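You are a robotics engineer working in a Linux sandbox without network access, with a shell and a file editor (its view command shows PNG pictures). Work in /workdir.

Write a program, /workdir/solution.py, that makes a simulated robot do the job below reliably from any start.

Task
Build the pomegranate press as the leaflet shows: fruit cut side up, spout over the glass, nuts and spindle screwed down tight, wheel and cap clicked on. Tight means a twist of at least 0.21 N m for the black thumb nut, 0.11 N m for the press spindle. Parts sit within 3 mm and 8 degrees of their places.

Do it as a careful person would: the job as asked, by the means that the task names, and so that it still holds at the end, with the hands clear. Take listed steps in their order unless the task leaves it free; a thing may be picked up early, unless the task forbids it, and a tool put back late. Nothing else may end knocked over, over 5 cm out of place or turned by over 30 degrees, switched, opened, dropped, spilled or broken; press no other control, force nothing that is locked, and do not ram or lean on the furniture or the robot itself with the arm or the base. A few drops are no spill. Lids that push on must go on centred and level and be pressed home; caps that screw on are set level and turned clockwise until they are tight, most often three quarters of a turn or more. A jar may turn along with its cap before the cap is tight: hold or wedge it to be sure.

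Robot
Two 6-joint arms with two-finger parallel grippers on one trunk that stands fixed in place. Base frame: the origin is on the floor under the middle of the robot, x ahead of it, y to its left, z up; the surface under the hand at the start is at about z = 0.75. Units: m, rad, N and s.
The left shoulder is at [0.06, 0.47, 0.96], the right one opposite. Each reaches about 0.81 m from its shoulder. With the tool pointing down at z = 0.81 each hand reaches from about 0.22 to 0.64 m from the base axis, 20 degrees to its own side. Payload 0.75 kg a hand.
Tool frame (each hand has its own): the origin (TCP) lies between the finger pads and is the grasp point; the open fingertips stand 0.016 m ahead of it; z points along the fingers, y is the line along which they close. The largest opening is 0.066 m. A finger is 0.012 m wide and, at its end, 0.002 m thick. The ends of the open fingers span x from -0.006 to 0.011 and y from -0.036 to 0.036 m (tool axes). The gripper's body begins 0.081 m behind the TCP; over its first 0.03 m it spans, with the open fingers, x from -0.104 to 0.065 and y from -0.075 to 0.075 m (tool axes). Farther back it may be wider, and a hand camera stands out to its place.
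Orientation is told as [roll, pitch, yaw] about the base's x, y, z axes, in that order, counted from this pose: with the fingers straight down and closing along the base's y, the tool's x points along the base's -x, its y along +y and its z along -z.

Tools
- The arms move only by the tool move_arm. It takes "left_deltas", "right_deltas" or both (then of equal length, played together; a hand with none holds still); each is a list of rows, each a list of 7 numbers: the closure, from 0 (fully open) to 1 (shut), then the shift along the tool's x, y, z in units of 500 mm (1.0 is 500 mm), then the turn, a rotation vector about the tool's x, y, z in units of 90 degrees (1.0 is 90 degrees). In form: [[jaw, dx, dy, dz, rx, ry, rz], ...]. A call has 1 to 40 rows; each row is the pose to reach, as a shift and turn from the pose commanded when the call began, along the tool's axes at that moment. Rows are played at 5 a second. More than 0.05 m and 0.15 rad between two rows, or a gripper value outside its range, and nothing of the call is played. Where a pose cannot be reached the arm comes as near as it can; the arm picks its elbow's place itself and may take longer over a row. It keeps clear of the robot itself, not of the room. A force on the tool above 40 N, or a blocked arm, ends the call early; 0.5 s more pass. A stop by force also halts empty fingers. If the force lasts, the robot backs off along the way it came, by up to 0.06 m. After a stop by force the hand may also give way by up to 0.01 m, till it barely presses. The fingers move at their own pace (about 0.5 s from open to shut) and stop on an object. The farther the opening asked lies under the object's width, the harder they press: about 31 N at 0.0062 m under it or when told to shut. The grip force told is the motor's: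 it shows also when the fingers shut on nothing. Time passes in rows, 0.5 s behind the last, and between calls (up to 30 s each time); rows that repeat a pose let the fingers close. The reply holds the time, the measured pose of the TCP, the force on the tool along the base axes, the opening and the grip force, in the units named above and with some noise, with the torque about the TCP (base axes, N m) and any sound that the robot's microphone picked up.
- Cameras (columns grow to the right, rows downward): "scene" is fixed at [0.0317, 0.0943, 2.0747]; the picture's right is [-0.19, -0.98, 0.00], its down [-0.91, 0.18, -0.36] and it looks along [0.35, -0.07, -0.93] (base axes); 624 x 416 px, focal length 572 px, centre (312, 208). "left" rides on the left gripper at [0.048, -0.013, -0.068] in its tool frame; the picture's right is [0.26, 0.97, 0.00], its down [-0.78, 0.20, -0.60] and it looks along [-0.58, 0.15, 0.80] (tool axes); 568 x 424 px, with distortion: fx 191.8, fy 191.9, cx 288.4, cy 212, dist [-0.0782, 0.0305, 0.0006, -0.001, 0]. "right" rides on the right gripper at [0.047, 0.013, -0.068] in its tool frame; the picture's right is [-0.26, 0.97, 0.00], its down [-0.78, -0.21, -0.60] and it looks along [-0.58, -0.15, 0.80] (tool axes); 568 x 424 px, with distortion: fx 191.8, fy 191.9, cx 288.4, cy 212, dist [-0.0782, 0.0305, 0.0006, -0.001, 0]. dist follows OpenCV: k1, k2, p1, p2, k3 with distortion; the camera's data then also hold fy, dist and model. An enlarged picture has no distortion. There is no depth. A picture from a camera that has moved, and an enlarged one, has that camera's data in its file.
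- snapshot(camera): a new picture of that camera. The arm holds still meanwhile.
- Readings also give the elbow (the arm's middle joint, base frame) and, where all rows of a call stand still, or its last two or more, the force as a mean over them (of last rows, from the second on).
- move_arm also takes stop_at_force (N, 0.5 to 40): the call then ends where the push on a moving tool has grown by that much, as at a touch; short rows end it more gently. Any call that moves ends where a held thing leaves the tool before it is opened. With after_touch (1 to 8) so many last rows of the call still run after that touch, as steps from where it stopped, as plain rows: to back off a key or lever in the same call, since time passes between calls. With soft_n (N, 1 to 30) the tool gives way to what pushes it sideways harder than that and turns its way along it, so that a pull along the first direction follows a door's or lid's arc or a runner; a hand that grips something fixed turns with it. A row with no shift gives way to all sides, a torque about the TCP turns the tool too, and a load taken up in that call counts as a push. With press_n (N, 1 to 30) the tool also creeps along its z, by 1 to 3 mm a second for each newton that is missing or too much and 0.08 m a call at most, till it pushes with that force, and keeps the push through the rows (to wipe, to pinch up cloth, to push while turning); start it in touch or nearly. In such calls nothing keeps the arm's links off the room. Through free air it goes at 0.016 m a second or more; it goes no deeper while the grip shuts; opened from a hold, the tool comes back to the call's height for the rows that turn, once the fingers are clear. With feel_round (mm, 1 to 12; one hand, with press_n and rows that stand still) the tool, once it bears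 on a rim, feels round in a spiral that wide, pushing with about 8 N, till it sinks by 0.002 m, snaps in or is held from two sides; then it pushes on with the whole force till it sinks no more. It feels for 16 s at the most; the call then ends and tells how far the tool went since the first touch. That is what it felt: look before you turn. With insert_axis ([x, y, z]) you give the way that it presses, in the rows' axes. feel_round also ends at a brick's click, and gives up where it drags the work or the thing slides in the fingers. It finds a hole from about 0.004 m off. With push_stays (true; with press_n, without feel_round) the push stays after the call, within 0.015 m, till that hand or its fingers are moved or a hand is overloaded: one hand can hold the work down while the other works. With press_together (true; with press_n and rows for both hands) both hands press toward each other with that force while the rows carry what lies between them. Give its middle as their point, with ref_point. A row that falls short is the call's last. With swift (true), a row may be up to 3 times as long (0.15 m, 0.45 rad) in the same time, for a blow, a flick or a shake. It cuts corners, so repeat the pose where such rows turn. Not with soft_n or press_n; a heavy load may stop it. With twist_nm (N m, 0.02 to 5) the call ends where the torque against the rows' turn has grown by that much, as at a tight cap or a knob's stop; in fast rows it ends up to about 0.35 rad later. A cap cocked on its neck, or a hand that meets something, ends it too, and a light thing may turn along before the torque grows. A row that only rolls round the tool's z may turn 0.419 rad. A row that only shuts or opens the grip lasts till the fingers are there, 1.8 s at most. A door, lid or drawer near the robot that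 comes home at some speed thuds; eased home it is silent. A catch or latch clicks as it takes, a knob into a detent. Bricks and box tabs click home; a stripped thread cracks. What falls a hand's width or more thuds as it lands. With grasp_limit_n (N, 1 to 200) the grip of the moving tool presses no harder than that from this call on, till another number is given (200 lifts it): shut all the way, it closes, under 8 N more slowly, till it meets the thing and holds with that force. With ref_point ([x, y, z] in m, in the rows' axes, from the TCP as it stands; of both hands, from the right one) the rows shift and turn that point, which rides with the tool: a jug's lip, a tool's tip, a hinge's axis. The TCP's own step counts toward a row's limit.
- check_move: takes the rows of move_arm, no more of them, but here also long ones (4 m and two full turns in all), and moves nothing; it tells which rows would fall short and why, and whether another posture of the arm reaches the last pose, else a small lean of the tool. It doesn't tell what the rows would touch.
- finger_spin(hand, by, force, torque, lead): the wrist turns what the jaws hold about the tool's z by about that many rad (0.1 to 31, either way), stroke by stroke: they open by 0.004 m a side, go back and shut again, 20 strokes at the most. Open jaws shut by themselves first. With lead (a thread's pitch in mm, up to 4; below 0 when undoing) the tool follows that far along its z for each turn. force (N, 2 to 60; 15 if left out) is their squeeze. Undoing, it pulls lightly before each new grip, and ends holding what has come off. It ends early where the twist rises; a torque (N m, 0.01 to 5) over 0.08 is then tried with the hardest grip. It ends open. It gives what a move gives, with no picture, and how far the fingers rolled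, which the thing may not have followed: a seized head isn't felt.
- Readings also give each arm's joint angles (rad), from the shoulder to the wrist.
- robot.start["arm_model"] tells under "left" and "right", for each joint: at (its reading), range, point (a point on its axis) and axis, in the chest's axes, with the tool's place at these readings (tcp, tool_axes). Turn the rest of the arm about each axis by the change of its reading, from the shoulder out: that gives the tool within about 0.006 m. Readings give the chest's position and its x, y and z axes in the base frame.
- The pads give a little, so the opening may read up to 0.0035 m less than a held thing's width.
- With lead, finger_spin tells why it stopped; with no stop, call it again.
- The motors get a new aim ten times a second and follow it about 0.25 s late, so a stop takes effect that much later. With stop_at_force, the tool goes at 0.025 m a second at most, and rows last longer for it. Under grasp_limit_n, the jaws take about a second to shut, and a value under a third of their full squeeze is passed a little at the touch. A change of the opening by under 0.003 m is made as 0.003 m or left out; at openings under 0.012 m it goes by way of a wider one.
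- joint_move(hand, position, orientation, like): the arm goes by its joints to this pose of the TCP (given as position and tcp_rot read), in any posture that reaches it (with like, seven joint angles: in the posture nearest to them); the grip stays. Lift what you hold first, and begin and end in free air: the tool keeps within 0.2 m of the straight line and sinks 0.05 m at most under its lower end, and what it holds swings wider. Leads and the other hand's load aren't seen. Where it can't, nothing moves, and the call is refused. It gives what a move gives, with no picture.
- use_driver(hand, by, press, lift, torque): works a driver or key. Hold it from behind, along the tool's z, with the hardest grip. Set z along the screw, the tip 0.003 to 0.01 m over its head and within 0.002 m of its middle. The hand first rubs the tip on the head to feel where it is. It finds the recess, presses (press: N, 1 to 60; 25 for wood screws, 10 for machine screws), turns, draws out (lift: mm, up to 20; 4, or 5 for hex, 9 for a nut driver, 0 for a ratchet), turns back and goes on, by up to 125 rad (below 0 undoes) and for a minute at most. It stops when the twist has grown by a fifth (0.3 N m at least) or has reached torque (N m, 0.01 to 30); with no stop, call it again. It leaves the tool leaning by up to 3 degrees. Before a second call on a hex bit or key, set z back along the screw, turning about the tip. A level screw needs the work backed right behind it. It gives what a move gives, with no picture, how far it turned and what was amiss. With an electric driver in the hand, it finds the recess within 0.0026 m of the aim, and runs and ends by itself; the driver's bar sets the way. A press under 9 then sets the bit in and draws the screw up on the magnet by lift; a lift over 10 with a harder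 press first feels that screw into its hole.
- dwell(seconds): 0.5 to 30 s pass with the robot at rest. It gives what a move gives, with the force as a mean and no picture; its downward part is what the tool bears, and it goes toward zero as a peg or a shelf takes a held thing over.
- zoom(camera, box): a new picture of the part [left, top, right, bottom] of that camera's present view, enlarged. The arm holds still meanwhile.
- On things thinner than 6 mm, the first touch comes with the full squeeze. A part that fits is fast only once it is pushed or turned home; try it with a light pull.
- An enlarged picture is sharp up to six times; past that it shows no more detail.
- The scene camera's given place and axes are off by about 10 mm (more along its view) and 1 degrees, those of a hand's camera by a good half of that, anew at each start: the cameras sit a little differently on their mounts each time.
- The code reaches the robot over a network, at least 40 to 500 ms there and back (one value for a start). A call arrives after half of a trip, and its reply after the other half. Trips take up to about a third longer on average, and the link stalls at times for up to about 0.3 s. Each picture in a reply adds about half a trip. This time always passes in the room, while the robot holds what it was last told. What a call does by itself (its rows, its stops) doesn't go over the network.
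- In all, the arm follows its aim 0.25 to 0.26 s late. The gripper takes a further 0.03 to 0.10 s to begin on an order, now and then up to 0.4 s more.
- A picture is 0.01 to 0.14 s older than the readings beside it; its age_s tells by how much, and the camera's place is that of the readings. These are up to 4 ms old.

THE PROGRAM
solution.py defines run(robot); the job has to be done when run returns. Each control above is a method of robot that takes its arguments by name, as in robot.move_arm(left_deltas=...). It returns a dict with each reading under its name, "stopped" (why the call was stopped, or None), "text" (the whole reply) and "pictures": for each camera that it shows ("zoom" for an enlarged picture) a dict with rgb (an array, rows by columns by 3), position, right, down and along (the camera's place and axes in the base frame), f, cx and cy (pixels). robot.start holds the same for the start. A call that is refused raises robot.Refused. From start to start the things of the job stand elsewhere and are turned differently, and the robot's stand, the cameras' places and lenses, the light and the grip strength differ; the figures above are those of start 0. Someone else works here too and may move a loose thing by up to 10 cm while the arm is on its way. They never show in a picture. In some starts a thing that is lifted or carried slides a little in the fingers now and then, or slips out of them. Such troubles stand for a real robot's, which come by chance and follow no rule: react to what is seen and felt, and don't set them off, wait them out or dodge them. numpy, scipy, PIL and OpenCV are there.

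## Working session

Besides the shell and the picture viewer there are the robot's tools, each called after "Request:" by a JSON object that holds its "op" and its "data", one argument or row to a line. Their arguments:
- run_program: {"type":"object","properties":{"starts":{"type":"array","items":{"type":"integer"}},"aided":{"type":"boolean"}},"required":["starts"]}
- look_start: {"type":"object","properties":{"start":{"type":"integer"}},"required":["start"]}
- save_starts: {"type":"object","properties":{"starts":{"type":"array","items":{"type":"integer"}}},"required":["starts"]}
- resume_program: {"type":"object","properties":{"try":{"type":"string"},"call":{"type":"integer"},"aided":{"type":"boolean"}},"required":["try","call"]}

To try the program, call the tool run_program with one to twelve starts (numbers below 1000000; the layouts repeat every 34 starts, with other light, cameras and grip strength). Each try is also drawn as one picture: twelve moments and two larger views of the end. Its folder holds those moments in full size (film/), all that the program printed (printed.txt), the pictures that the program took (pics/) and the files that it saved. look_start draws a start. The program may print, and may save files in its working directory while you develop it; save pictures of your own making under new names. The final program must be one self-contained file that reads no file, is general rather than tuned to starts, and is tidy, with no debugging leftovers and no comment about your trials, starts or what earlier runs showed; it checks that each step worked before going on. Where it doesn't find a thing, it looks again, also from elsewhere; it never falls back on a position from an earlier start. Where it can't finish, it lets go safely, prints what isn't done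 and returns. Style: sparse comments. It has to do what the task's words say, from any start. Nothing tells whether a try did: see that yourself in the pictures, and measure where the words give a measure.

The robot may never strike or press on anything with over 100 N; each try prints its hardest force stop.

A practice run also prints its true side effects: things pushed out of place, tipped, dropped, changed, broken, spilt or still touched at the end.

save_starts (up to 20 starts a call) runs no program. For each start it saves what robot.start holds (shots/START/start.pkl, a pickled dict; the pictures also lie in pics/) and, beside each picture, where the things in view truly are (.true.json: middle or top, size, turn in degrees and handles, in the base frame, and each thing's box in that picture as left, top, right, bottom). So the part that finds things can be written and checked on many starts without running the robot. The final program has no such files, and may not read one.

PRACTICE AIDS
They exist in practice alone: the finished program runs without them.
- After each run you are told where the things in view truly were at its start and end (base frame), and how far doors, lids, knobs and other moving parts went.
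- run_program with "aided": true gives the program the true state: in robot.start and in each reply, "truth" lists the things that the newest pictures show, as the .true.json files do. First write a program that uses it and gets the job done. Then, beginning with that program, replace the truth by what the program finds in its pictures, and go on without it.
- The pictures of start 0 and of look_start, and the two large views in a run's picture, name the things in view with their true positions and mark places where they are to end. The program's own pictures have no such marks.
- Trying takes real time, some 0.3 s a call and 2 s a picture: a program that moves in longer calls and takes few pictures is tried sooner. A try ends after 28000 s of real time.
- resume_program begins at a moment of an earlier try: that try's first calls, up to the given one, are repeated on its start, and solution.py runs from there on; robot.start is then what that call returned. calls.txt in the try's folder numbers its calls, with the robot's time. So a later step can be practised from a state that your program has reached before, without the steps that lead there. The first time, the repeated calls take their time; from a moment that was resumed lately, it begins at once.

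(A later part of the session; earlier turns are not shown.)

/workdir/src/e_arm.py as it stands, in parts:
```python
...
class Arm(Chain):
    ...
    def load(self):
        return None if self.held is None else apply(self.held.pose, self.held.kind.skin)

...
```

```bash
cd /workdir && cat src/j1_drag.py src/j2_screw.py src/k_job.py m_run.py debug.py build.py L
```

```text
# ---------------------------------------------------------------- pulling the base within reach

ROD_GRIP = (3 * MM, 0, 7 * MM)


def backed_off(G):
    """A pose of the tool on a rod, drawn back along the fingers till they are clear of it."""
    return G @ frame((0, 0, -min(0.035 / max(norm(G[:2, 2]), 0.01), (0.22 - G[2, 3]) / -G[2, 2])))


def between(A, B, share):
    return nudged(A, offset(A, B) * share)


class Mover(Handler):
    """Clears the way and slides the base to where a hand can stand upright over its screws."""

    def headroom(self, T):
        """How much reach is to spare for turning the spindle and both nuts with an upright hand."""
        spare = []
        for x, height in ((0, 0.252), (-ROD_X * MM, 0.225), (ROD_X * MM, 0.225)):
            wrist = apply(T, (x, 0, height + TOOL_LENGTH))
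            spare.append(max(0.599 - norm(wrist - arm.shoulder) for arm in self.arms))
        return min(spare)

    def sweep(self, goal):
        rows = np.array([self.base.obstacles(between(self.base.T, goal, s))[0] for s in np.linspace(0, 1, 12)])
        rows[:, 6:8] = 0, 2
        return rows

    def in_the_way(self, goal, margin=0.012):
        rows = self.sweep(goal)
        loose = [t for t in self.things if t is not self.base and t.parent is None and t.T is not None]
        return [t for t in loose if distances(apply(t.T, t.kind.skin), rows, floor=False).min() < margin]

    def choose_stand(self):
        options, now = [], yaw_of(self.base.T)
        for x, y in itertools.product(np.arange(0.33, 0.52, 0.008), np.arange(-0.2, 0.28, 0.008)):
            T = frame((x, y, TABLE), rz(math.copysign(math.pi / 2, math.sin(now))))
            spare = self.headroom(T)
            if spare > 2 * MM and self.ground(apply(T, self.base.kind.skins[0]))[0].min() > 3 * MM:
                moved = self.in_the_way(T)
                if self.rack not in moved:
                    options.append((len(moved) + 25 * abs(y) + 3 * math.exp(-spare / 0.004), x, y, T))
        if not options:
            raise Trouble("there is no room for the base within reach")
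        return min(options, key=lambda option: option[:3])[3]

    def put_aside(self, thing, avoid):
        source, options = self.stances(thing, thing.T, self.rise_of(thing)), []
        for spot in self.spots(thing, thing.T[:3, 3], avoid):
            ways = carries(self.arms, source, self.stances(thing, spot, 0.02))
            options += [(way.price + 6 * norm(spot[:2, 3] - thing.T[:2, 3]), way, spot) for way in ways[:1]]
        if not options:
            raise Trouble(f"there is no place to put the {thing.name} aside")
        _, way, spot = min(options, key=lambda option: option[0])
        self.move_over(way, thing, spot)

    def rod_grips(self, arm, goal):
        """Poses of the tool on the rod of its side, in the base's frame, with the jaws closing along the pull."""
        x = max((-ROD_X * MM, ROD_X * MM), key=lambda x: -arm.sign * apply(self.base.T, (x, 0, 0))[1])
        poses, others, options = [between(self.base.T, goal, s) for s in (0, 0.33, 0.67, 1)], self.obstacles(self.base), []
        pull = unit(apply(goal, (x, 0, 0)) - apply(self.base.T, (x, 0, 0))) @ poses[1][:3, :3]
        for height, tilt, azimuth in itertools.product((0.1, 0.125, 0.15, 0.165), TILTS, np.arange(24) * math.tau / 24):
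            G, price, q = hand_pose((x, 0, height), azimuth, tilt, ROD_GRIP), 0, None
            askew = 1 - (G[:3, 1] @ pull) ** 2
            stations = [(T, G) for T in poses] + [(T, backed_off(G)) for T in (poses[0], goal)]
            for T, pose in stations if askew < 0.6 else ():
                q = arm.readings(T @ pose, q)
                gap = 0 if q is None else clearance(arm, q, np.vstack([others, self.base.obstacles(T)]), 0.036)
                if gap < 6 * MM:
                    break
                price = max(price, strain(q) + 4 * math.exp(-gap / 0.008))
                if T is goal and pose is not G:
                    options.append((price + 25 * height + 0.3 * abs(tilt) + 8 * askew, G))
        return sorted(options, key=lambda option: option[0])[:40]

    def plan_drag(self, stand):
        """A pose on the way to the stand, as far as may be, and the grips by which the base gets there."""
        def apart(A, B):
            a, b = (apply(G, HAND_BALLS[:, :3]) for G in (A, B))
            return (norm(a[:, None] - b) - HAND_BALLS[:, 3:] - HAND_BALLS[:, 3]).min() > 0.012

        for share in (1, 0.6, 0.3):
            goal = between(self.base.T, stand, share)
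            pairs = itertools.product(*[self.rod_grips(arm, goal) for arm in self.arms])
            pairs = [(p + r, A, B) for (p, A), (r, B) in pairs if apart(A, B)]
            if pairs:
                return goal, dict(zip(self.arms, min(pairs, key=lambda pair: pair[0])[1:]))
        raise Trouble("the hands cannot reach the rods of the base")

    def drag(self, stand):
        goal, grips = self.plan_drag(stand)
        log("drag", [(round(G[2, 3], 2), round(tilt_of(G @ frame(R=DOWN)) / DEG), round(abs(G[1, 1]), 2)) for G in grips.values()])  #DBG
        for arm, G in grips.items():
            self.travel(arm, self.lookout(arm, self.base.T @ backed_off(G), 0), alone=arm is self.arms[0])
            self.sight_press(arm, 5, 2)
            arm.set_jaw(0.036)
            arm.line(self.base.T @ backed_off(G))
            arm.line(self.base.T @ G)
            arm.settle(self.base.T @ G, within=1 * MM, slack=2 * MM, tries=3)
        for arm in self.arms:
            arm.set_jaw(0, 200)
        holds, aim = [inv(self.base.T) @ arm.T for arm in self.arms], self.base.T
        for _ in range(2):
            start, aim = aim, nudged(aim, offset(self.base.T, goal))
            if not all(3 * MM < arm.opening < 11 * MM for arm in self.arms) or not self.haul(holds, start, aim):
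                break
            log(f"  hauled {mmdeg(offset(goal, self.base.T))}")  #DBG
        for arm in self.arms:
            arm.set_jaw(0.036)
            arm.lag = np.clip(arm.lag, -DEAD_BAND, DEAD_BAND)
        for arm, G in grips.items():
            arm.line(arm.T @ inv(G) @ backed_off(G))
            arm.set_jaw(FULL_OPENING)
        self.park(self.arms[1])
        self.sight_press(self.arms[0], 8, 5)

    def haul(self, holds, start, end):
        """Moves both hands with the base and reckons its pose from theirs; tells whether they got through."""
        count = int(max(norm(offset(start, end)[:3]) / 0.005, norm(offset(start, end)[3:]) / 0.02)) + 1
        for steps in np.array_split(np.r_[np.arange(1, count + 1), count] / count, count // 38 + 1):
            paths = [[arm.readings(between(start, end, s) @ hold, arm.q) for s in steps] for arm, hold in zip(self.arms, holds)]
            if any(q is None for path in paths for q in path):
                return False
            orders = {arm: arm.rows(path) for arm, path in zip(self.arms, paths)}
            reply = self.robot.move_arm(**{arm.side + "_deltas": rows for arm, (rows, _) in orders.items()})
            for arm, (_, aim) in orders.items():
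                arm.took(reply, aim, False)
            a, c, b, d = (apply(T, ROD_GRIP) for T in holds + [arm.T for arm in self.arms])
            turn = math.atan2((d - b)[1], (d - b)[0]) - math.atan2((c - a)[1], (c - a)[0])
            self.base.T = level(frame((b + d) / 2, rz(turn)) @ frame(-(a + c) / 2))
            if reply["stopped"]:
                return False
        return True

    def bring_base_nearer(self):
        goal = self.choose_stand()
        blocking = self.in_the_way(goal)
        log(f"stand {goal[:2, 3] * 1e3} way {[t.name for t in blocking]}")  #DBG
        if blocking:
            self.put_aside(blocking[0], self.sweep(goal))
        else:
            self.drag(goal)


# ---------------------------------------------------------------- screwing and clicking

WRIST_TRAVEL = 2.7


class Thread:
    """How far a screwed part goes down its thread and how far in one turn (mm), and the twist that it gets."""

    def __init__(self, travel, lead, twist):
        self.travel, self.lead, self.twist = travel * MM, lead * MM, twist


class Fastener(Mover):
    """Screws things down and presses them home."""

    def take_upright(self, thing):
        """Brings an upright hand round a thing that sits on the press, and tells which arm that is."""
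        source = self.stances(thing, thing.T, 0.015)
        options = [(price, a, arm) for arm in self.arms for price, a in source.options(arm, 0.0, 1)]
        if not options:
            raise Trouble(f"no hand can stand upright over the {thing.name}")
        _, azimuth, arm = min(options, key=lambda option: option[0])
        self.grasp(arm, thing, (azimuth, 0.0, 1))
        return arm

    def wind_back(self, arm, thing, start):
        """Turns the open hand back to a reading of the wrist, and centres it on the thing again."""
        arm.set_jaw(thing.kind.width + 0.012)
        arm.roll(-start - arm.sign * arm.q[5], 0.4)
        goal = thing.T @ grip_pose(thing.kind, 0, 0, 1)
        gap = arm.stray(goal, (0, 0, 0))
        if norm(gap[:2]) > 1.5 * MM or abs(gap[2]) > 2.5 * MM:
            arm.settle(goal @ frame(R=rz(yaw_of(inv(goal) @ arm.T))), within=0.8 * MM, slack=1.5 * MM, tries=3)

    def twist(self, arm, thing, angle, step, lead, force, torque):
        """Grips the thing and turns it clockwise; tells whether the torque was reached, and how far it went."""
        arm.set_jaw(0, force)
        if abs(arm.opening - thing.kind.width) > 5 * MM:
            raise Trouble(f"the fingers did not close on the {thing.name}")
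        turn = arm.roll(angle, step, lead, twist_nm=torque)
        log(f"  twist {torque} turned {turn:.2f} z {(arm.T[2, 3] - TABLE) * 1e3:.1f} {arm.reply[arm.side + '_torque'][2]} {said(arm.reply)[:70]}")  #DBG
        return "torque" in str(arm.reply["stopped"]), turn

    def screw_down(self, thing, seat):
        """Turns a thing down its thread stroke by stroke, and then tight."""
        thread, bottom = seat.thread, seat.at[2]
        arm, firm = self.take_upright(thing), 0
        for _ in range(int(2 * thread.travel / thread.lead) + 8):
            self.wind_back(arm, thing, 1.0 if firm else WRIST_TRAVEL)
            if firm:
                stopped, turn = self.twist(arm, thing, 0.6, 0.025, 0, 200, thread.twist)
            else:
                stopped, turn = self.twist(arm, thing, 2 * WRIST_TRAVEL, 0.3, thread.lead, 15, 0.1)
            thing.pose[2, 3] = max(bottom, thing.pose[2, 3] - turn / math.tau * thread.lead)
            firm = firm + 1 if stopped else 0
            if firm == 3:
                break
        self.release(arm, thing)
        if firm < 3 or not self.check_seated(arm, thing, seat.pose()):
            raise Trouble(f"the {thing.name} is not screwed down tight")

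    def press_home(self, arm):
        """Pushes the held thing straight down, harder each time, till it clicks."""
        down = [float(v) for v in -UP @ arm.T[:3, :3]]
        for force in (12, 20, 28):
            rows = [[arm.jaw, 0, 0, 0, 0, 0, 0]] * 15
            arm.took(self.robot.move_arm(**{arm.side + "_deltas": rows}, press_n=force, insert_axis=down))
            log(f"  press {force} z {(arm.held.T[2, 3] - TABLE) * 1e3:.1f} {arm.force} {said(arm.reply)}")  #DBG
            if "click" in arm.reply["text"]:
                return True
        return False


# ---------------------------------------------------------------- the job

class Seat:
    """A part's place on the base (mm), how far above where it is let go it begins to engage, and the aim it needs there.

    `over` names the parts on which it is centred, wherever they have come to sit.
    """

    def __init__(self, name, at, rise, play, over=(), thread=None, click=False):
        self.name, self.at, self.rise, self.play = name, np.array(at) * MM, rise * MM, play * MM
        self.over, self.thread, self.click = over, thread, click
        self.guides, self.thing = [], None

    def pose(self):
        centres = [thing.pose[:2, 3] for thing in self.guides] * 2 + [self.at[:2]]
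        return frame((*np.mean(centres, 0), self.at[2]))

    def start(self):
        """Where the part is let go: in its place, or at the start of its thread."""
        return raised(self.pose(), self.thread.travel if self.thread else 0)


def seats():
    return [Seat("glass", (0, RING_Y, 15.8), 4.2, 0.5),
            Seat("strainer", (0, RING_Y, 45.8), 12, 0.6, ["glass"]),
            Seat("pan", (0, 0, 72), 7, 0.5),
            Seat("disc", (0, 0, 76), 7, 0.5, ["pan"]),
            Seat("fruit", (0, 0, 85), 3, 0.4, ["disc"]),
            Seat("basket", (0, 0, 76), 35, 0.5, ["disc", "fruit"]),
            Seat("plate", (0, 0, 111.2), 15, 0.5, ["basket"]),
            *[Seat("column", (x, 0, 15.8), 176.4, 0.4) for x in (-ROD_X, ROD_X)],
            Seat("crossbar", (0, 0, 155.8), 36.4, 0.4),
            *[Seat("washer", (x, 0, 169.8), 22.4, 0.4) for x in (-ROD_X, ROD_X)],
            *[Seat("nut", (x, 0, 173.8), 10.9, 0.4, thread=Thread(7.5, 1.25, 0.3)) for x in (-ROD_X, ROD_X)],
            Seat("spindle", (0, 0, 144), 28, 0.5, ["crossbar"], thread=Thread(10.2, 1.7, 0.18)),
            Seat("wheel", (0, 0, 198), 11, 0.4, ["crossbar"], click=True),
            Seat("cap", (0, 0, 211), 7, 0.4, ["crossbar"], click=True)]


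class Builder(Fastener):
    def __init__(self, robot):
        super().__init__(robot)
        self.to_do = seats()

    def plan(self, seat):
        """The thing for a seat, the way to take it, and the spot where it changes hands or grip, if it has to."""
        loose = [t for t in self.named(seat.name) if t.parent is not self.base and t.T is not None]
        if not loose:
            raise Missing(f"the {seat.name} is not to be seen")
        goal, options = self.base.T @ seat.start(), []
        ends = {t: (self.stances(t, t.T, self.rise_of(t)), self.stances(t, goal, seat.rise + HOVER + 2 * MM, True)) for t in loose}
        for thing, (source, target) in ends.items():
            options += [(way.price, thing, way, None) for way in carries(self.arms, source, target)[:1]]
        if min([9] + [option[0] for option in options]) > 5:
            for thing, (source, target) in ends.items():
                for spot in self.spots(thing, goal[:3, 3]):
                    stop = self.stances(thing, spot, 0.02)
                    onward = carries(self.arms, stop, target)[:1]
                    for first, second in itertools.product(onward and carries(self.arms, source, stop)[:1], onward):
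                        options.append((2 + max(first.price, second.price) + 0.3 * min(first.price, second.price), thing, first, spot))
        if not options:
            raise Trouble(f"no way is found to bring the {seat.name} to its place")
        log(f"plan {seat.name} {sorted((round(o[0], 1), o[3] is None) for o in options)[:4]}")  #DBG
        return min(options, key=lambda option: option[0])[1:]

    def install(self, seat):
        """Does the next piece of work on a seat; tells whether its part is in place for good."""
        seat.guides = [self.named(name)[0] for name in seat.over]
        if seat.thing is not None:
            self.screw_down(seat.thing, seat)
            return True
        thing, way, spot = self.plan(seat)
        if spot is not None:
            self.move_over(way, thing, spot)
            return False
        self.pick(way.arm, thing, way.grip)
        self.fit_in(way.arm, seat, way.turn)
        if seat.click:
            self.press_home(way.arm)
        self.put(way.arm, self.base)
        if not self.check_seated(way.arm, thing, seat.start()):
            raise Trouble(f"the {thing.name} does not sit right")
        seat.thing = thing
        return seat.thread is None

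    def step(self):
        if self.rack is None:
            return self.get_bearings()
        self.take_stock()
        if self.headroom(self.base.T) < 0 and all(t.parent is not self.base for t in self.named("column")):
            self.bring_base_nearer()
        elif self.install(self.to_do[0]):
            self.to_do.pop(0)

    def build(self):
        setbacks = 0
        while self.to_do:
            try:
                self.step()
            except Trouble as trouble:
                log("TROUBLE", trouble)  #DBG
                setbacks += 1
                if setbacks > 2:
                    raise
                self.let_go()
            checkpoint(self)  #DBG
def run(robot):
    c = begin(robot)
    stop = open('/workdir/stop.txt').read().strip()
    old = Builder.step
    def step(s):
        if s.to_do[0].name == stop: raise SystemError('stop')
        return old(s)
    Builder.step = step
    try:
        c.build()
    except Exception as e:
        log('ENDED', [f.name for f in traceback.extract_tb(e.__traceback__)][2:], repr(e), traceback.extract_tb(e.__traceback__)[-1].lineno)
import pickle, time, os, sys, traceback
np.set_printoptions(precision=1, suppress=True, linewidth=200)
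_LOG = []
def log(*a):
    with open('log.txt', 'a') as f: print(*a, file=f)
def mmdeg(d): return np.round(np.array(d) / np.repeat([MM, DEG], 3)[:len(d)], 1)
_N = [0]
def keep(view, items, tag):
    img = view.rgb.copy()
    for (shape, T), col in zip(items, itertools.cycle([(0, 255, 0), (0, 255, 255), (255, 0, 255), (255, 255, 0)])):
        p, _ = outline(view, shape, T, (), 5)
        for u in np.round(view.pixels(apply(T, p))).astype(int): img[u[1], u[0]] = col
    os.makedirs('k', exist_ok=True); _N[0] += 1
    cv2.imwrite(f'k/{_N[0]:03d}_{tag}.png', img[::-1, ::-1, ::-1])
    pickle.dump(dict(jpg=cv2.imencode('.png', view.rgb)[1], f=view.f, cx=view.centre[0] + .5, cy=view.centre[1] + .5, T=view.T, poses=[T for _, T in items]), open(f'k/{_N[0]:03d}_{tag}.pkl', 'wb'))
    log(f'  [k {_N[0]}]')
def record(arm, before, aim, free):
    with open('moves.pkl', 'ab') as f: pickle.dump((arm.side, *before, aim, arm.q, free, arm.held and arm.held.name, arm.reply['stopped']), f)
def said(reply):
    return ' | '.join(l for l in reply['text'].split('\n') if 'out of reach' in l or l and not l.startswith(('left', 'right', 'chest', 'time', 'truth', 'The picture')))[:300]
class Counted:
    def __init__(s, robot, n=0): s.r, s.n, s.start, s.Refused, s.truth = robot, n, robot.start, robot.Refused, None
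    def __getattr__(s, k):
        f = getattr(s.r, k)
        def call(**a):
            s.n += 1
            r = f(**a); s.truth = r.get('truth') or s.truth
            return r
        return call
class _P(pickle.Pickler):
    def persistent_id(s, o):
        if isinstance(o, Counted): return 'robot'
        if isinstance(o, Kind): return [k for k in KINDS if KINDS[k] is o][0]
        if isinstance(o, type) and o.__name__ in globals() and globals()[o.__name__] is o and o.__module__ == Thing.__module__: return 'class ' + o.__name__
def checkpoint(cell):
    log(f'=== checkpoint {cell.robot.n} cpu {time.process_time():.0f} next {cell.to_do[0].name if cell.to_do else None}')
    with open(f'state{cell.robot.n}.pkl', 'wb') as f: _P(f).dump(cell)
def restore(path, robot):
    class U(pickle.Unpickler):
        def persistent_load(s, k): return robot if k == 'robot' else None if k == 'none' else globals().get(k[6:], Ground) if k.startswith('class ') else KINDS[k]
    return U(open(path, 'rb')).load()
def begin(robot):
    if robot.start['time_s'] > 1:
        run_, n = open('/workdir/resume.txt').read().split()
        c = restore(f'/workdir/runs/{run_}/state{n}.pkl', Counted(robot, int(n)))
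        old, c.to_do = c.to_do, seats()[len(seats()) - len(c.to_do):]
        if old: c.to_do[0].thing = getattr(old[0], 'thing', None)
        c.clutter = np.vstack([TRUNK, c.clutter])
        for a in c.arms: a.__dict__.setdefault('gripped', 0.0)
        if not hasattr(c.camera, 'lens'): c.camera.lens = pickle.load(open('/workdir/shots/0/start.pkl', 'rb'))['pictures']['scene']
        return c
    return Builder(Counted(robot))
def show(c, tag, *watch):
    T = c.robot.truth or []
    T = T['things'] if isinstance(T, dict) else T
    log(tag, [(x['name'][-8:], x['centre'], x.get('yaw'), x.get('tilt')) for x in T if any(k in x['name'] for k in watch)])
"""build.py [extra.py ...]: development build; build.py final: the clean program."""
import glob,sys,re
final=sys.argv[1:]==['final']
text=''.join(open(f).read() for f in sorted(glob.glob('/workdir/src/*.py')))
if final:
    text=''.join(l for l in text.splitlines(True) if not l.rstrip().endswith('#DBG'))
else:
    text+='\n\n'+open('/workdir/debug.py').read()+''.join('\n\n'+open(f).read() for f in sys.argv[1:])
compile(text,'solution.py','exec')
open('/workdir/solution.py','w').write(text)
print(len(text.splitlines()),'lines')
#!/bin/bash
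# L run [n]: short log
grep -v '\[k' /workdir/runs/$1/log.txt | grep -v '^    [lr]' | tail -${2:-60} | cut -c1-200
```

```bash
cd /workdir && grep -n -A75 'plan column' runs/031_start3/log.txt | cut -c1-170 | head -150
```

```text
594:plan column [(np.float64(2.8), True), (np.float64(2.9), True)]
595-pick column right az 0 tilt -41 1
596-    right [ 395.1 -353.9  963.8] w 65.9 F [-5.8 -1.2  0.3] 
597-    right [ 523.9 -239.7  931.5] w 65.9 F [-7.3 -1.7  1.2] 
598-  [k 78]
599-  sight column score 0.71 n 161 surprise 4.8 [ 0.4  1.3  3.3  0.5 -0.3 -0. ]
600-    right [ 526.  -238.7  931.9] w 37.0 F [-8.6 -1.7  0.2] 
601-    right [ 522.4 -238.4  924.9] w 37.0 F [2.3 1.3 3. ] 
602-settle 0 [ 0.6 -0.4  0.   0.2 -0.1 -0.4]
603-    right [ 522.4 -238.2  883.7] w 37.0 F [ 1.3 -0.5  2.4] 
604-    right [ 524.5 -238.3  885.2] w 37.0 F [ 3.4  1.8 -0.6] 
605-    right [ 520.6 -239.4  882.5] w 37.0 F [ 8.5  2.5 -2.8] 
606-    right [ 520.6 -238.9  887.5] w 37.0 F [ 0.7  1.  -3.5] 
607-settle 2 [ 2.4  0.   1.9 -0.  -0.8 -0. ]
608-    right [ 521.2 -239.   888.9] w 18.1 F [2.2 0.8 0.2] 
609-    right [ 521.  -239.7  937.2] w 18.1 F [-0.4  0.3 -6.6] 
610-    right [ 335.6 -307.9 1006.8] w 18.1 F [ 0.8 -0.3 -4.8] 
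611-    right [ 456.1  -80.7 1071.5] w 18.1 F [-5.3 -8.  -3.2] 
612-    right [ 364.6  107.4 1099.7] w 18.1 F [ -5.2 -13.2  -7.2] 
613-  [k 79]
614-  sight column score 0.66 n 168 surprise 0.2 [-0.3 -0.2  0.1  0.1 -0.1 -0. ]
615-  [k 80]
616-  sight press score 0.66 n 375 surprise 5.1 [ 3.4  2.4 -0.1  0.1 -0.2 -0.4]
617-    right [ 368.4  110.8 1069.9] w 18.1 F [3.2 5.9 1.3] 
618-    right [ 370.3  110.  1069.6] w 18.1 F [ 7.3 16.4  5.3] 
619-    right [ 370.6  109.2 1069.7] w 18.1 F [ 6.  15.5  5.3] 
620-    right [ 372.8  107.2 1069.6] w 18.1 F [ 4.8 11.5  2.7] 
621-    right [ 375.   107.  1070.2] w 18.1 F [3.2 6.4 2.9] 
622-    right [ 373.8  105.5 1070.2] w 18.1 F [ -4.9 -11.1  -6.1] 
623-    right [ 371.   108.3 1071.5] w 18.1 F [ -4.5 -12.6  -5.6] 
624-    right [ 371.3  108.  1067.7] w 18.1 F [ 3.5 10.   1.9] 
625-    right [ 371.6  109.5 1071.6] w 18.1 F [ -6.4 -13.3  -5.6] 
626-settle 7 [ 0.3 -0.6 -2.2  0.2 -0.   0.2]
627-    right [ 371.5  109.1 1069.3] w 18.1 F [ 3.8 10.8  9.6] 
628-  sink [-0.3  0.9 10.7  1.1 -0.8  0.4]
629-    right [ 371.   109.9 1071.7] w 18.1 F [ -6.9 -12.5  -6. ] 
630-    right [ 371.8  108.9 1098.6] w 18.1 F [-3.9 -9.1 -3.4] 
631-  [k 81]
632-  sight column score 0.65 n 172 surprise 0.2 [-2.2 -1.6  0.1 -0.8  1.1 -0.1]
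633-  [k 82]
634-  sight press score 0.66 n 384 surprise 0.3 [ 0.4 -0.3  0.4  0.  -0.2 -0.1]
635-    right [ 372.9  108.9 1066. ] w 18.1 F [ 6.6 13.6  3.9] 
636-    right [ 372.6  109.7 1064.2] w 18.1 F [ 6.4 15.4  3.6] 
637-    right [ 372.5  108.8 1069.4] w 18.1 F [ 1.2  2.8 -4.2] 
638-    right [ 373.4  107.7 1069.7] w 18.1 F [ 7.9 15.3  3.6] 
639-    right [ 373.4  107.7 1069.7] w 18.1 F [ 2.4  6.3 -1. ] 
640-    right [ 373.2  107.7 1069.6] w 18.1 F [ 7.3 15.5  3.7] 
641-    right [ 373.2  108.1 1069.6] w 18.1 F [ 7.5 15.9  4.8] 
642-    right [ 371.2  108.7 1069. ] w 18.1 F [ 6.5 14.1  3.4] 
643-    right [ 370.9  107.9 1066. ] w 18.1 F [-0.9 -1.4 -4. ] 
644-settle 7 [ 1.9  0.8  3.4  0.2 -0.2  0.1]
645-    right [ 370.8  107.8 1059.7] w 18.1 F [ 6.8 14.   2.9] 
646-  sink [-1.5 -0.5  0.8 -0.2 -0.  -0. ]
647-    right [370.5 107.5 897.7] w 18.1 F [-3.5 -5.6  6.3] 
648-  sink [-1.8 -0.7  6.3 -0.  -0.3 -0. ]
649-    right [ 369.4  106.7 1082.7] w 18.1 F [ -6.5 -13.   -5.7] 
650-    right [ 371.3  109.3 1098.6] w 18.1 F [ -6.  -12.9  -6.1] 
651-  [k 83]
652-  sight column score 0.64 n 170 surprise 0.0 [-0.3 -0.4  0.  -0.1  0.1 -0. ]
653-  [k 84]
654-  sight press score 0.64 n 413 surprise 0.3 [-0.1 -0.2  0.  -0.  -0.2 -0. ]
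655-    right [ 372.5  109.1 1065.3] w 18.1 F [ 8.  17.2  3.8] 
656-    right [ 372.8  108.8 1069.4] w 18.1 F [ 6.5 16.   2.6] 
657-    right [ 373.1  108.3 1069.6] w 18.1 F [ 7.4 17.1  3.9] 
658-    right [ 372.7  105.4 1069.5] w 18.1 F [ 3.5  8.4 -0.9] 
659-    right [ 372.5  105.6 1074.6] w 18.1 F [ -4.5 -10.5  -5.6] 
660-    right [ 372.8  107.2 1072.5] w 18.1 F [0.4 0.6 3.1] 
661-    right [ 372.2  108.1 1069.3] w 18.1 F [0.1 2.1 2.4] 
662-    right [ 372.2  108.5 1069.3] w 18.1 F [ -5.5 -13.7  -6.6] 
663-settle 7 [-0.2 -0.3 -0.4 -0.   0.1  0. ]
664-    right [ 372.   109.1 1068.9] w 18.1 F [ 5.  10.3 10.1] 
665-  sink [-0.1  0.9 10.6  0.8 -1.   0. ]
666-    right [ 371.   109.6 1071.9] w 18.1 F [ -6.  -13.   -5.3] 
667-    right [ 371.6  108.3 1096.7] w 18.1 F [ -6.8 -13.2  -6.2] 
668-  [k 85]
669-  sight column score 0.66 n 178 surprise 0.4 [-2.7 -2.5  0.1 -1.2  1.3 -0.1]
```

```bash
cd /workdir && ls runs/031_start3/k/*.png | tail -22; cat mont.py; cat st.py
```

```text
runs/031_start3/k/065_basket.png
runs/031_start3/k/066_press.png
runs/031_start3/k/067_basket.png
runs/031_start3/k/068_press.png
runs/031_start3/k/069_press.png
runs/031_start3/k/070_basket.png
runs/031_start3/k/071_over.png
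runs/031_start3/k/072_plate.png
runs/031_start3/k/073_plate.png
runs/031_start3/k/074_press.png
runs/031_start3/k/075_press.png
runs/031_start3/k/076_plate.png
runs/031_start3/k/077_over.png
runs/031_start3/k/078_column.png
runs/031_start3/k/079_column.png
runs/031_start3/k/080_press.png
runs/031_start3/k/081_column.png
runs/031_start3/k/082_press.png
runs/031_start3/k/083_column.png
runs/031_start3/k/084_press.png
runs/031_start3/k/085_column.png
runs/031_start3/k/086_press.png
import sys
from PIL import Image
def mont(files, out, cols=2, scale=1.0):
    ims=[Image.open(f).convert('RGB') if isinstance(f,str) else Image.fromarray(f) for f in files]
    ims=[i.resize((int(i.width*scale),int(i.height*scale)),Image.LANCZOS) if scale!=1 else i for i in ims]
    w=max(i.width for i in ims);h=max(i.height for i in ims)
    rows=(len(ims)+cols-1)//cols
    M=Image.new('RGB',(w*cols,h*rows))
    for k,i in enumerate(ims): M.paste(i,((k%cols)*w,(k//cols)*h))
    M.save(out)
if __name__=='__main__':
    mont(sys.argv[4:],sys.argv[1],int(sys.argv[2]),float(sys.argv[3]))
"""Loads a checkpoint offline."""
import glob,os,sys
exec(''.join(open(f).read() for f in sorted(glob.glob('/workdir/src/*.py')))+'\n'+open('/workdir/debug.py').read())
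def log(*a): print(*a)
def keep(*a): pass
def load(run,n):
    class U(pickle.Unpickler):
        def persistent_load(s,k): return None if k=='robot' else globals().get(k[6:],Ground) if k.startswith('class ') else KINDS[k]
    c=U(open(f'/workdir/runs/{run}/state{n}.pkl','rb')).load()
    c.to_do=seats()[len(seats())-len(c.to_do):]
    return c
```

```bash
cd /workdir && python mont.py /tmp/m.png 2 1.4 runs/031_start3/k/079_column.png runs/031_start3/k/080_press.png runs/031_start3/k/083_column.png runs/031_start3/k/084_press.png
```

```text
(no output)
```

View /tmp/m.png

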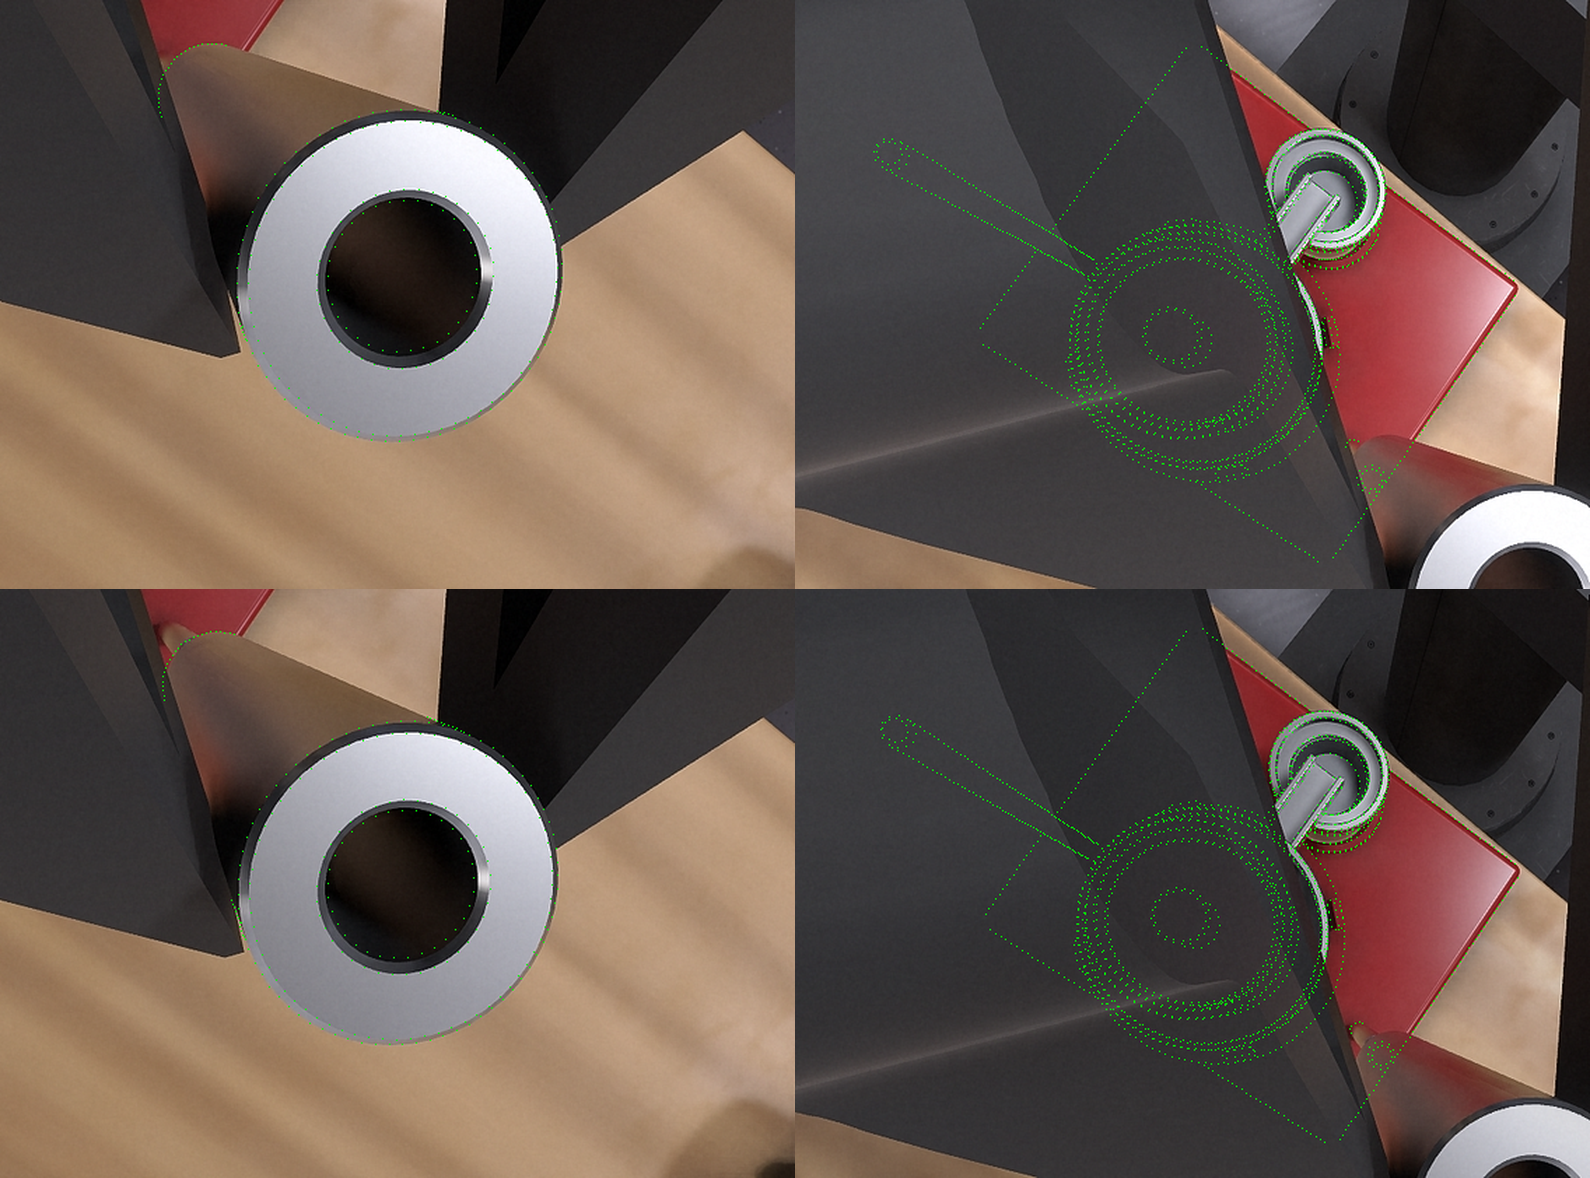

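```bash
cd /workdir && cat fr.py; echo ------; cat fr2.py; echo -----; cat m_exp.py; ls runs | tail -30
```

```text
import pickle,numpy as np,sys
np.set_printoptions(precision=1,suppress=True,linewidth=200)
def recs(run):
    f=open(f'/workdir/runs/{run}/moves.pkl','rb'); out=[]
    try:
        while 1: out.append(pickle.load(f))
    except EOFError: return out
------
exec(open('/workdir/st.py').read())
from fr import recs
start=pickle.load(open('/workdir/shots/0/start.pkl','rb'))
CH={s:Chain(s,start) for s in HANDS}
def chain(run,side):
    ch=CH[side]; cmd=None; out=[]
    for s,q0,lag0,aim,q,free,held,stopped in recs(run):
        if s!=side: continue
        if cmd is None: cmd=q0.copy()
        c0=cmd
        if aim is None or stopped: cmd=q.copy(); ok=False
        else:
            T=ch.links(cmd)[0]@inv(ch.links(q0+lag0)[0])@ch.links(aim)[0]
            cmd=ch.joints(T,aim); ok=True
            if cmd is None or np.abs(cmd-q).max()>0.15: cmd=q.copy(); ok=False
        out.append(dict(q0=q0,c0=c0,q=q,c=cmd,free=free,held=held,ok=ok,load=ch.loads(q)))
    return out
if __name__=='__main__':
    D={(n,s):chain(f'031_start{n}',s) for n in range(1,13) for s in HANDS}
    pickle.dump(D,open('fr.pkl','wb'))
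    W,H=300,240
    rows=[]
    for key in [(4,'left'),(4,'right'),(8,'left'),(8,'right')]:
        row=[]
        for j in range(6):
            im=np.full((H,W,3),255,np.uint8); cv2.line(im,(0,H//2),(W,H//2),(200,200,200))
            for v in (-20,-10,10,20): cv2.line(im,(0,H//2-v*3),(W,H//2-v*3),(235,235,235))
            d=[r for r in D[key]]
            for i,r in enumerate(d):
                if not r['ok'] or not r['free']: continue
                dq=r['q'][j]-r['q0'][j]
                col=(0,0,255) if dq>.003 else (255,0,0) if dq<-.003 else (0,160,0)
                cv2.circle(im,(int(i/len(d)*W),int(H//2-(r['c'][j]-r['q'][j])*3e3)),2,col,-1)
            cv2.putText(im,f'{key} j{j}',(2,12),0,.4,(0,0,0)); row.append(im)
        rows.append(np.hstack(row))
    cv2.imwrite('v/m.png',np.vstack(rows))
-----
def run(robot):
    c = begin(robot); c.make_room(); arm = c.arms[1]; rng = np.random.default_rng(0); out = []
    q = arm.readings(hand_pose((0.35, -0.08, 0.98), 0.8, 0.0))
    arm.follow([list(np.linspace(arm.q, q, 40))])
    cmd = arm.q + arm.lag
    def go(path, tag, hold=0):
        nonlocal cmd
        o = inv(arm.links(cmd)[0]); rows = []
        for p in path:
            T = o @ arm.links(p)[0]; rows.append([0, *(T[:3, 3] / .5), *(rotvec(T[:3, :3]) / (math.pi / 2))])
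        q0 = arm.q; arm.read(c.robot.move_arm(right_deltas=rows)); q1 = arm.q
        if hold: arm.read(c.robot.dwell(seconds=hold))
        J = np.delete(arm.reply['right_joint angles'], 2); qq = arm.q; z = c.robot.zoom(camera='right', box=[100,100,200,175]) if tag != 'big' and len(out) % 3 == 0 else None
        out.append((tag, cmd, path[-1], q0, q1, qq, J, z and arm.joints(camera_pose(z['pictures']['zoom']) @ inv(arm.nominal_mount), qq), z and list(z))); cmd = path[-1]
    for n in (1, 3):
        home = cmd.copy()
        for sweep in range(4):
            sign = rng.choice([-1, 1], 6)
            go(list(np.linspace(cmd, home - sign * 0.04, 6)[1:]), 'big'); go(list(np.linspace(cmd, cmd + sign * 0.04, 9)[1:]), 'big')
            for k in range(8):
                go(list(np.linspace(cmd, cmd + sign * rng.uniform(0, 0.006, 6), n + 1)[1:]), n, 0)
    for k in range(2): go([cmd], 'still')
    pickle.dump(out, open('exp.pkl', 'wb'))
016_start0
017_start0
018_start0
019_start0
020_start0
021_start0
022_start0
023_start0
024_start0
025_start0
026_start0
027_start0
028_start0
029_start0
030_start0
031_start1
031_start10
031_start11
031_start12
031_start2
031_start3
031_start4
031_start5
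031_start6
031_start7
031_start8
031_start9
032_start4
033_start4
034_start4
```

```bash
cd /workdir && export OMP_NUM_THREADS=1 OPENBLAS_NUM_THREADS=1 && cat > fr3.py <<'E'
import pickle,numpy as np
np.set_printoptions(precision=1,suppress=True,linewidth=200)
D=pickle.load(open('fr.pkl','rb'))
allv=[[] for _ in range(6)]
for key,d in D.items():
    out=[];sd=[]
    for j in range(6):
        v=[];same=[]
        for a,b in zip(d,d[1:]):
            if not(a['ok'] and b['ok'] and a['free'] and b['free']): continue
            if np.abs(b['q']-a['q']).max()>0.25: continue
            da,db=a['q'][j]-a['q0'][j],b['q'][j]-b['q0'][j]
            if min(abs(da),abs(db))<0.002: continue
            x=((b['c'][j]-b['q'][j])-(a['c'][j]-a['q'][j]))*np.sign(db)*1e3
            if da*db<0: v.append(x/2); allv[j].append((x/2,*b['load'],abs(da)*1e3,abs(db)*1e3))
            else: same.append(x)
        out.append(np.median(v) if len(v)>3 else np.nan); sd.append(np.std(v) if len(v)>3 else np.nan)
    print(key,np.array(out),np.array(sd))
for j in range(6):
    A=np.array(allv[j]); k=min(max(j-1,0),3)
    X=np.c_[np.ones(len(A)),np.abs(A[:,1+k]),A[:,5]>15,A[:,6]>15]
    w=np.linalg.lstsq(X,A[:,0],rcond=None)[0]
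    print(j,len(A),np.round(w,2).tolist(),np.abs(A[:,1+k]).mean().round(2),np.abs(A[:,1+k]).std().round(2),(A[:,0]-X@w).std().round(2))
E
python fr3.py
```

```text
(1, 'left') [ 0.8 10.8  3.1  0.6  0.7 -0.3] [0.4 7.3 4.7 1.9 3.7 1.7]
(1, 'right') [ 1.1 12.5  5.1  0.8 -0.7 -0.6] [1.4 5.7 3.6 2.9 2.3 3.4]
(2, 'left') [nan nan nan nan nan nan] [nan nan nan nan nan nan]
(2, 'right') [nan nan nan nan nan nan] [nan nan nan nan nan nan]
(3, 'left') [ 1.4 11.5  4.8 -0.8  1.2  0.3] [1.1 5.6 3.7 2.5 3.3 3.2]
(3, 'right') [ nan 13.1  5.4 -0.1 -0.7  0.5] [nan 7.8 5.6 2.4 4.6 3.2]
(4, 'left') [ 0.9 10.   3.9 -0.   1.9 -0.2] [1.  6.7 3.9 1.8 3.  1.7]
(4, 'right') [ 2.1 13.5  2.8  0.8 -0.7  0. ] [0.9 5.9 3.2 2.  2.9 2.8]
(5, 'left') [ 0.2  9.2  3.4  1.  -0.  -0.7] [1.4 6.3 8.8 1.2 6.4 1.8]
(5, 'right') [ nan 14.7  5.9 -0.   0.5  1.5] [nan 2.3 2.6 2.1 2.4 2.5]
(6, 'left') [ 0.7  9.3  5.3  0.2  1.3 -1. ] [1.1 5.5 3.  2.4 3.2 2.9]
(6, 'right') [nan nan 4.9 0.9 0.4 1.1] [nan nan 6.3 2.4 3.9 3.2]
(7, 'left') [ 0.5  3.2  3.9 -0.3  0.1 -0.7] [1.1 6.3 4.3 2.  2.9 2.7]
(7, 'right') [ nan  nan  nan  1.5 -1.3  1.2] [nan nan nan 1.  1.1 1. ]
(8, 'left') [ 0.5 11.9  5.2 -0.   1.3 -0.6] [0.8 4.6 3.6 1.6 2.8 2. ]
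(8, 'right') [ nan 14.9  3.5 -0.1 -1.4  0.1] [nan 4.9 4.4 1.9 3.2 2.6]
(9, 'left') [ nan 12.5  5.3  0.5  0.6  0.5] [nan 4.7 3.8 2.2 2.9 2.7]
(9, 'right') [nan nan 0.5 1.2 1.6 0.5] [nan nan 4.9 0.9 4.  0.8]
(10, 'left') [ 1.7  3.   4.   0.1  0.1 -0. ] [0.8 5.2 3.7 1.3 3.2 2.8]
(10, 'right') [nan nan nan nan nan nan] [nan nan nan nan nan nan]
(11, 'left') [ 0.6  8.2  3.3  0.6 -0.6  0.5] [1.1 7.3 5.4 2.4 3.2 3.4]
(11, 'right') [ nan 15.6  6.2  2.   3.3  3. ] [nan 2.9 3.5 1.9 2.  2.9]
(12, 'left') [ nan 10.   4.6  0.3  0.1 -0.9] [nan 4.7 3.6 1.2 2.5 2. ]
(12, 'right') [nan nan nan nan nan nan] [nan nan nan nan nan nan]
0 91 [0.79, -0.04, 0.77, -0.45] 8.2 1.42 1.12
1 216 [5.74, 0.33, 0.08, 1.27] 8.1 2.04 6.33
2 681 [9.65, -1.69, 1.66, -1.91] 3.52 0.46 4.54
3 297 [-0.22, 3.98, 0.74, 0.72] 0.09 0.09 1.96
4 565 [0.23, -2.86, 0.98, 0.22] 0.09 0.09 3.52
5 415 [-0.93, -0.13, 2.08, 0.84] 0.09 0.09 2.45
```

```bash
cd /workdir && for s in 1 7; do echo "== $s"; grep -A60 'plan plate' runs/031_start$s/log.txt | grep -v '^    [lr]' | head -24 | cut -c1-150; done; for s in 9 12; do echo "== $s"; grep -A70 'plan fruit' runs/031_start$s/log.txt | grep -v '^    [lr]' | head -26| cut -c1-150; done; grep -h seated runs/031*/log.txt | sort | awk '{print}' | grep -E 'fruit|plate|basket|disc' | cut -c8-60 | column -c 200
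```

```text
== 1
plan plate [(np.float64(0.7), True)]
pick plate left az 75 tilt -12 1
  [k 83]
  sight plate score 0.81 n 335 surprise 0.8 [0.  1.3 0.5 0.1 0.2 0. ]
settle 1 [ 0.5 -0.   2.4  0.  -0.4 -0.3]
settle 2 [-0.8  0.   1.  -0.3 -0.4 -0. ]
  [k 84]
  sight plate score 0.68 n 268 surprise 0.1 [-0.1 -0.4  0.2  0.1  0.2  0. ]
  [k 85]
  sight press score 0.63 n 1393 surprise 1.2 [-0.5  0.   1.9 -0.1  0.2 -0. ]
settle 7 [-0.2  1.4 -3.4  0.4  0.2 -0.2]
  sink [ 1.9 -2.5  7.5 -0.8 -0.5 -0.5]
  [k 86]
  sight plate score 0.70 n 273 surprise 0.1 [-0.  -0.3  0.  -0.9  0.   0. ]
  [k 87]
  sight press score 0.60 n 1410 surprise 1.3 [ 0.2  0.2  1.9  0.1  0.2 -0. ]
settle 7 [ 0.4  0.   2.7  0.1 -0.1  0. ]
  sink [ 0.1  2.2 -2.5  0.3  0.1  0.1]
  sink [-0.   1.4  0.3  0.2 -0.   0.2]
  [k 88]
  sight press score 0.59 n 860 surprise 1.0 [-0.1 -0.   1.7  0.   0.2  0. ]
  [k 89]
== 7
plan plate [(np.float64(0.6), True)]
pick plate left az 270 tilt 0 1
  [k 71]
  sight plate score 0.72 n 447 surprise 0.9 [-2.5 -1.1  0.7  0.2 -0.  -0. ]
settle 2 [-0.5  0.7  3.6 -0.2 -0.2  0. ]
settle 0 [ 0.4  0.3 -0.5  0.1  0.  -0.1]
  [k 72]
  sight plate score 0.61 n 334 surprise 0.2 [ 0.2  0.2  0.1  0.4 -0.   0. ]
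  [k 73]
  sight press score 0.50 n 1457 surprise 4.9 [ 2.5 -0.5  0.5  0.5 -0.6  0.3]
settle 2 [-0.4  0.3  0.9 -0.4  0.4 -0.1]
  sink [-1.  -1.4  0.1 -0.3 -0.3 -0.3]
  sink [-1.  -2.4  0.7 -0.7 -0.4 -0.4]
  [k 74]
  sight press score 0.50 n 864 surprise 2.4 [-0.2 -0.6  0.3  0.1 -0.5 -0.2]
  [k 75]
  sight plate score 0.71 n 438 surprise 3.1 [-0.2 -2.9  1.9 -0.1  0.5 -0. ]
seated plate [ 2.9 -0.3  1.9] tilt 0.5
TROUBLE the plate does not sit right
=== checkpoint 552 cpu 71 next plate
  [k 76]
TROUBLE the plate is not to be seen
=== checkpoint 568 cpu 73 next plate
  [k 77]
== 9
plan fruit [(np.float64(0.5), True)]
pick fruit left az 225 tilt 0 1
  [k 62]
  sight fruit score 0.96 n 128 surprise 1.1 [-3.   1.3  1.  -0.1  0.1  0. ]
settle 2 [ 0.7 -0.9  2.4 -0.3 -0.3  0.1]
settle 1 [ 0.4 -0.4  0.1 -0.1 -0.   0. ]
  [k 63]
  sight fruit score 0.89 n 105 surprise 8.5 [-1.5 -1.8 -2.5 -1.2  3.1 -0.3]
  [k 64]
  sight press score 0.55 n 933 surprise 0.4 [ 0.3  0.3  0.9 -0.1  0.  -0.1]
settle 7 [-0.4 -0.2 -0.7  0.  -0.1 -0. ]
  sink [ 0.7 -1.1  1.8 -0.5 -0.3  0.2]
  [k 65]
  sight press score 0.63 n 600 surprise 1.0 [ 0.3 -0.   1.  -0.2 -0.2  0.1]
  [k 66]
  sight fruit score 0.96 n 145 surprise 2.8 [2.8 0.8 1.5 0.2 0.2 0. ]
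seated fruit [-0.5  2.9  1.4] tilt 0.3
TROUBLE the fruit does not sit right
=== checkpoint 392 cpu 75 next fruit
  [k 67]
TROUBLE the fruit is not to be seen
=== checkpoint 401 cpu 78 next fruit
  [k 68]
TROUBLE the fruit is not to be seen
ENDED ['step', 'step', 'install', 'plan'] Missing('the fruit is not to be seen') 2143
== 12
plan fruit [(np.float64(0.4), True)]
pick fruit left az 240 tilt 0 1
  [k 57]
  sight fruit score 0.96 n 127 surprise 1.4 [-0.8 -0.2  1.7  0.   0.   0. ]
settle 2 [ 0.7 -0.2  1.7  0.1 -0.1  0. ]
settle 0 [ 0.3  0.3 -0.9 -0.2 -0.1 -0.1]
  [k 58]
  sight fruit score 0.85 n 111 surprise 7.2 [-1.2 -2.1 -2.8 -1.9  2.4 -0.2]
  [k 59]
  sight press score 0.51 n 905 surprise 0.1 [-0.4 -0.1  0.1 -0.1  0.1 -0. ]
settle 7 [-0.5  0.7 -0.4  0.3 -0.2 -0.1]
  sink [ 2.5 -0.4  0.5 -0.3 -0.4  0. ]
  [k 60]
  sight press score 0.56 n 670 surprise 0.4 [ 0.3  0.1  0.5  0.  -0.1  0.2]
  [k 61]
  sight fruit score 0.96 n 145 surprise 3.5 [3.2 1.4 1.2 0.1 0.2 0. ]
seated fruit [-1.1  3.3  1.2] tilt 0.2
TROUBLE the fruit does not sit right
=== checkpoint 338 cpu 79 next fruit
  [k 62]
TROUBLE the fruit is not to be seen
ENDED ['step', 'step', 'install', 'plan'] Missing('the fruit is not to be seen') 2143bash: column: command not found
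```

```bash
cd /workdir && for n in glass strainer pan disc fruit basket plate column crossbar washer; do echo "$n: $(grep -h "seated $n" runs/031*/log.txt | sed -e "s/seated $n//" -e 's/ tilt /t/' -e 's/  */ /g' | tr '\n' ' ')"; done; ls runs/031_start9; grep -i -E 'fruit|pomegr|plate' runs/031_start9/*.txt | grep -v log.txt | cut -c1-400 | head; python mont.py /tmp/m.png 3 1 runs/031_start9/k/06[2-6]*.png runs/031_start7/k/075*.png
```

```text
glass:  [0.7 0.4 1. ]t0.2  [0.6 1. 1.6]t0.2  [0.4 0.6 1. ]t0.2  [ 0.8 -0.5 1.8]t0.3  [1.1 1.3 1. ]t0.1  [1.1 1.2 1.2]t0.2  [0.7 1. 0.9]t0.1  [0.6 1.2 0.9]t0.1  [1.2 0. 1.1]t0.1  [0.2 0.2 1.1]t0.1  [0.3 0.4 1.2]t0.1 
strainer:  [-0.9 0.6 -1. ]t0.2  [-0.1 0.1 -0.6]t0.2  [ 0.3 0.7 -0.9]t0.1  [ 0.1 1.4 -1.1]t0.1  [-0.3 -0.5 -0.8]t0.2  [ 0.1 -0.1 -0.6]t0.0  [-1.6 -0.4 -1.2]t0.0  [ 0.1 0.2 -0.9]t0.1  [ 0.2 -0.5 -0.2]t0.2  [ 0.9 0.8 -0.9]t0.1  [-0.9 0.1 -1. ]t0.1 
pan:  [-0.6 -0.2 -0.5]t0.1  [0.7 0. 0.3]t0.3  [-0.1 1. -0.4]t0.1  [ 0.1 1.1 -0.1]t0.1  [ 1.1 -0. -0. ]t0.2  [0.9 0.1 0. ]t0.3  [ 0.3 0.4 -0.6]t0.2  [ 0. 0.9 -0.3]t0.1  [-0. -0.6 0.1]t0.3  [ 0.9 0.2 -0.5]t0.1  [ 0.9 -0.1 0.2]t0.3 
disc:  [ 0.7 0.6 -0.3]t0.1  [ 0.8 1. -0.6]t0.2  [-0.2 0.8 -0.1]t0.4  [ 1. 0.8 -0. ]t0.3  [ 1.1 -0. 0.2]t0.4  [1. 0.7 0.4]t0.0  [ 1.1 -0.3 -0.3]t0.4  [-0.3 0.1 0.2]t0.2  [0.8 0.4 0.5]t0.3  [ 0.8 -0. -0.3]t0.3  [-0.2 0. -0.1]t0.3 
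fruit:  [-0.5 -1.7 0.7]t0.8  [ 0.9 -0.2 0.7]t0.3  [-1.1 3.3 1.2]t0.2  [-1.6 -1.2 1.5]t0.2  [0.6 0.5 1.5]t0.3  [-1.1 0. 1.9]t0.2  [0.8 1.7 1.5]t0.5  [-1.8 1.5 1. ]t0.1  [-0.5 2.9 1.4]t0.3 
basket:  [-0.1 -0. -0.2]t0.1  [-1.6 0.8 0.5]t0.2  [ 0.9 -0. -0.1]t0.2  [1.6 1. 0.4]t0.1  [-0.5 -0.3 0.6]t0.1  [-0.4 -0.9 1.7]t0.9  [ 1.1 2.2 -0.1]t0.1 
plate:  [-3.7 -0.3 0.2]t0.2  [0.3 1.1 1. ]t0.4  [1.2 0.2 0.6]t0.1  [2.4 0.7 0.8]t0.0  [-0.3 0.4 1.2]t0.4  [ 2.9 -0.3 1.9]t0.5  [ 0.8 -0.3 -0.2]t0.1 
column:  [-0.1 0.5 1.5]t0.1  [-0.4 0.2 1.7]t0.1  [0.8 0.3 1.2]t0.0 
crossbar:  [ 0.2 -0.7 0.3]t0.7 
washer:  [ 0.5 -1.2 0.5]t1.1  [ 0.7 -0.4 0.9]t0.3 
calls.txt
film
film.png
k
log.txt
moves.pkl
pics
printed.txt
solution.py
state105.pkl
state134.pkl
state172.pkl
state224.pkl
state258.pkl
state311.pkl
state351.pkl
state392.pkl
state401.pkl
state57.pkl
state79.pkl
```

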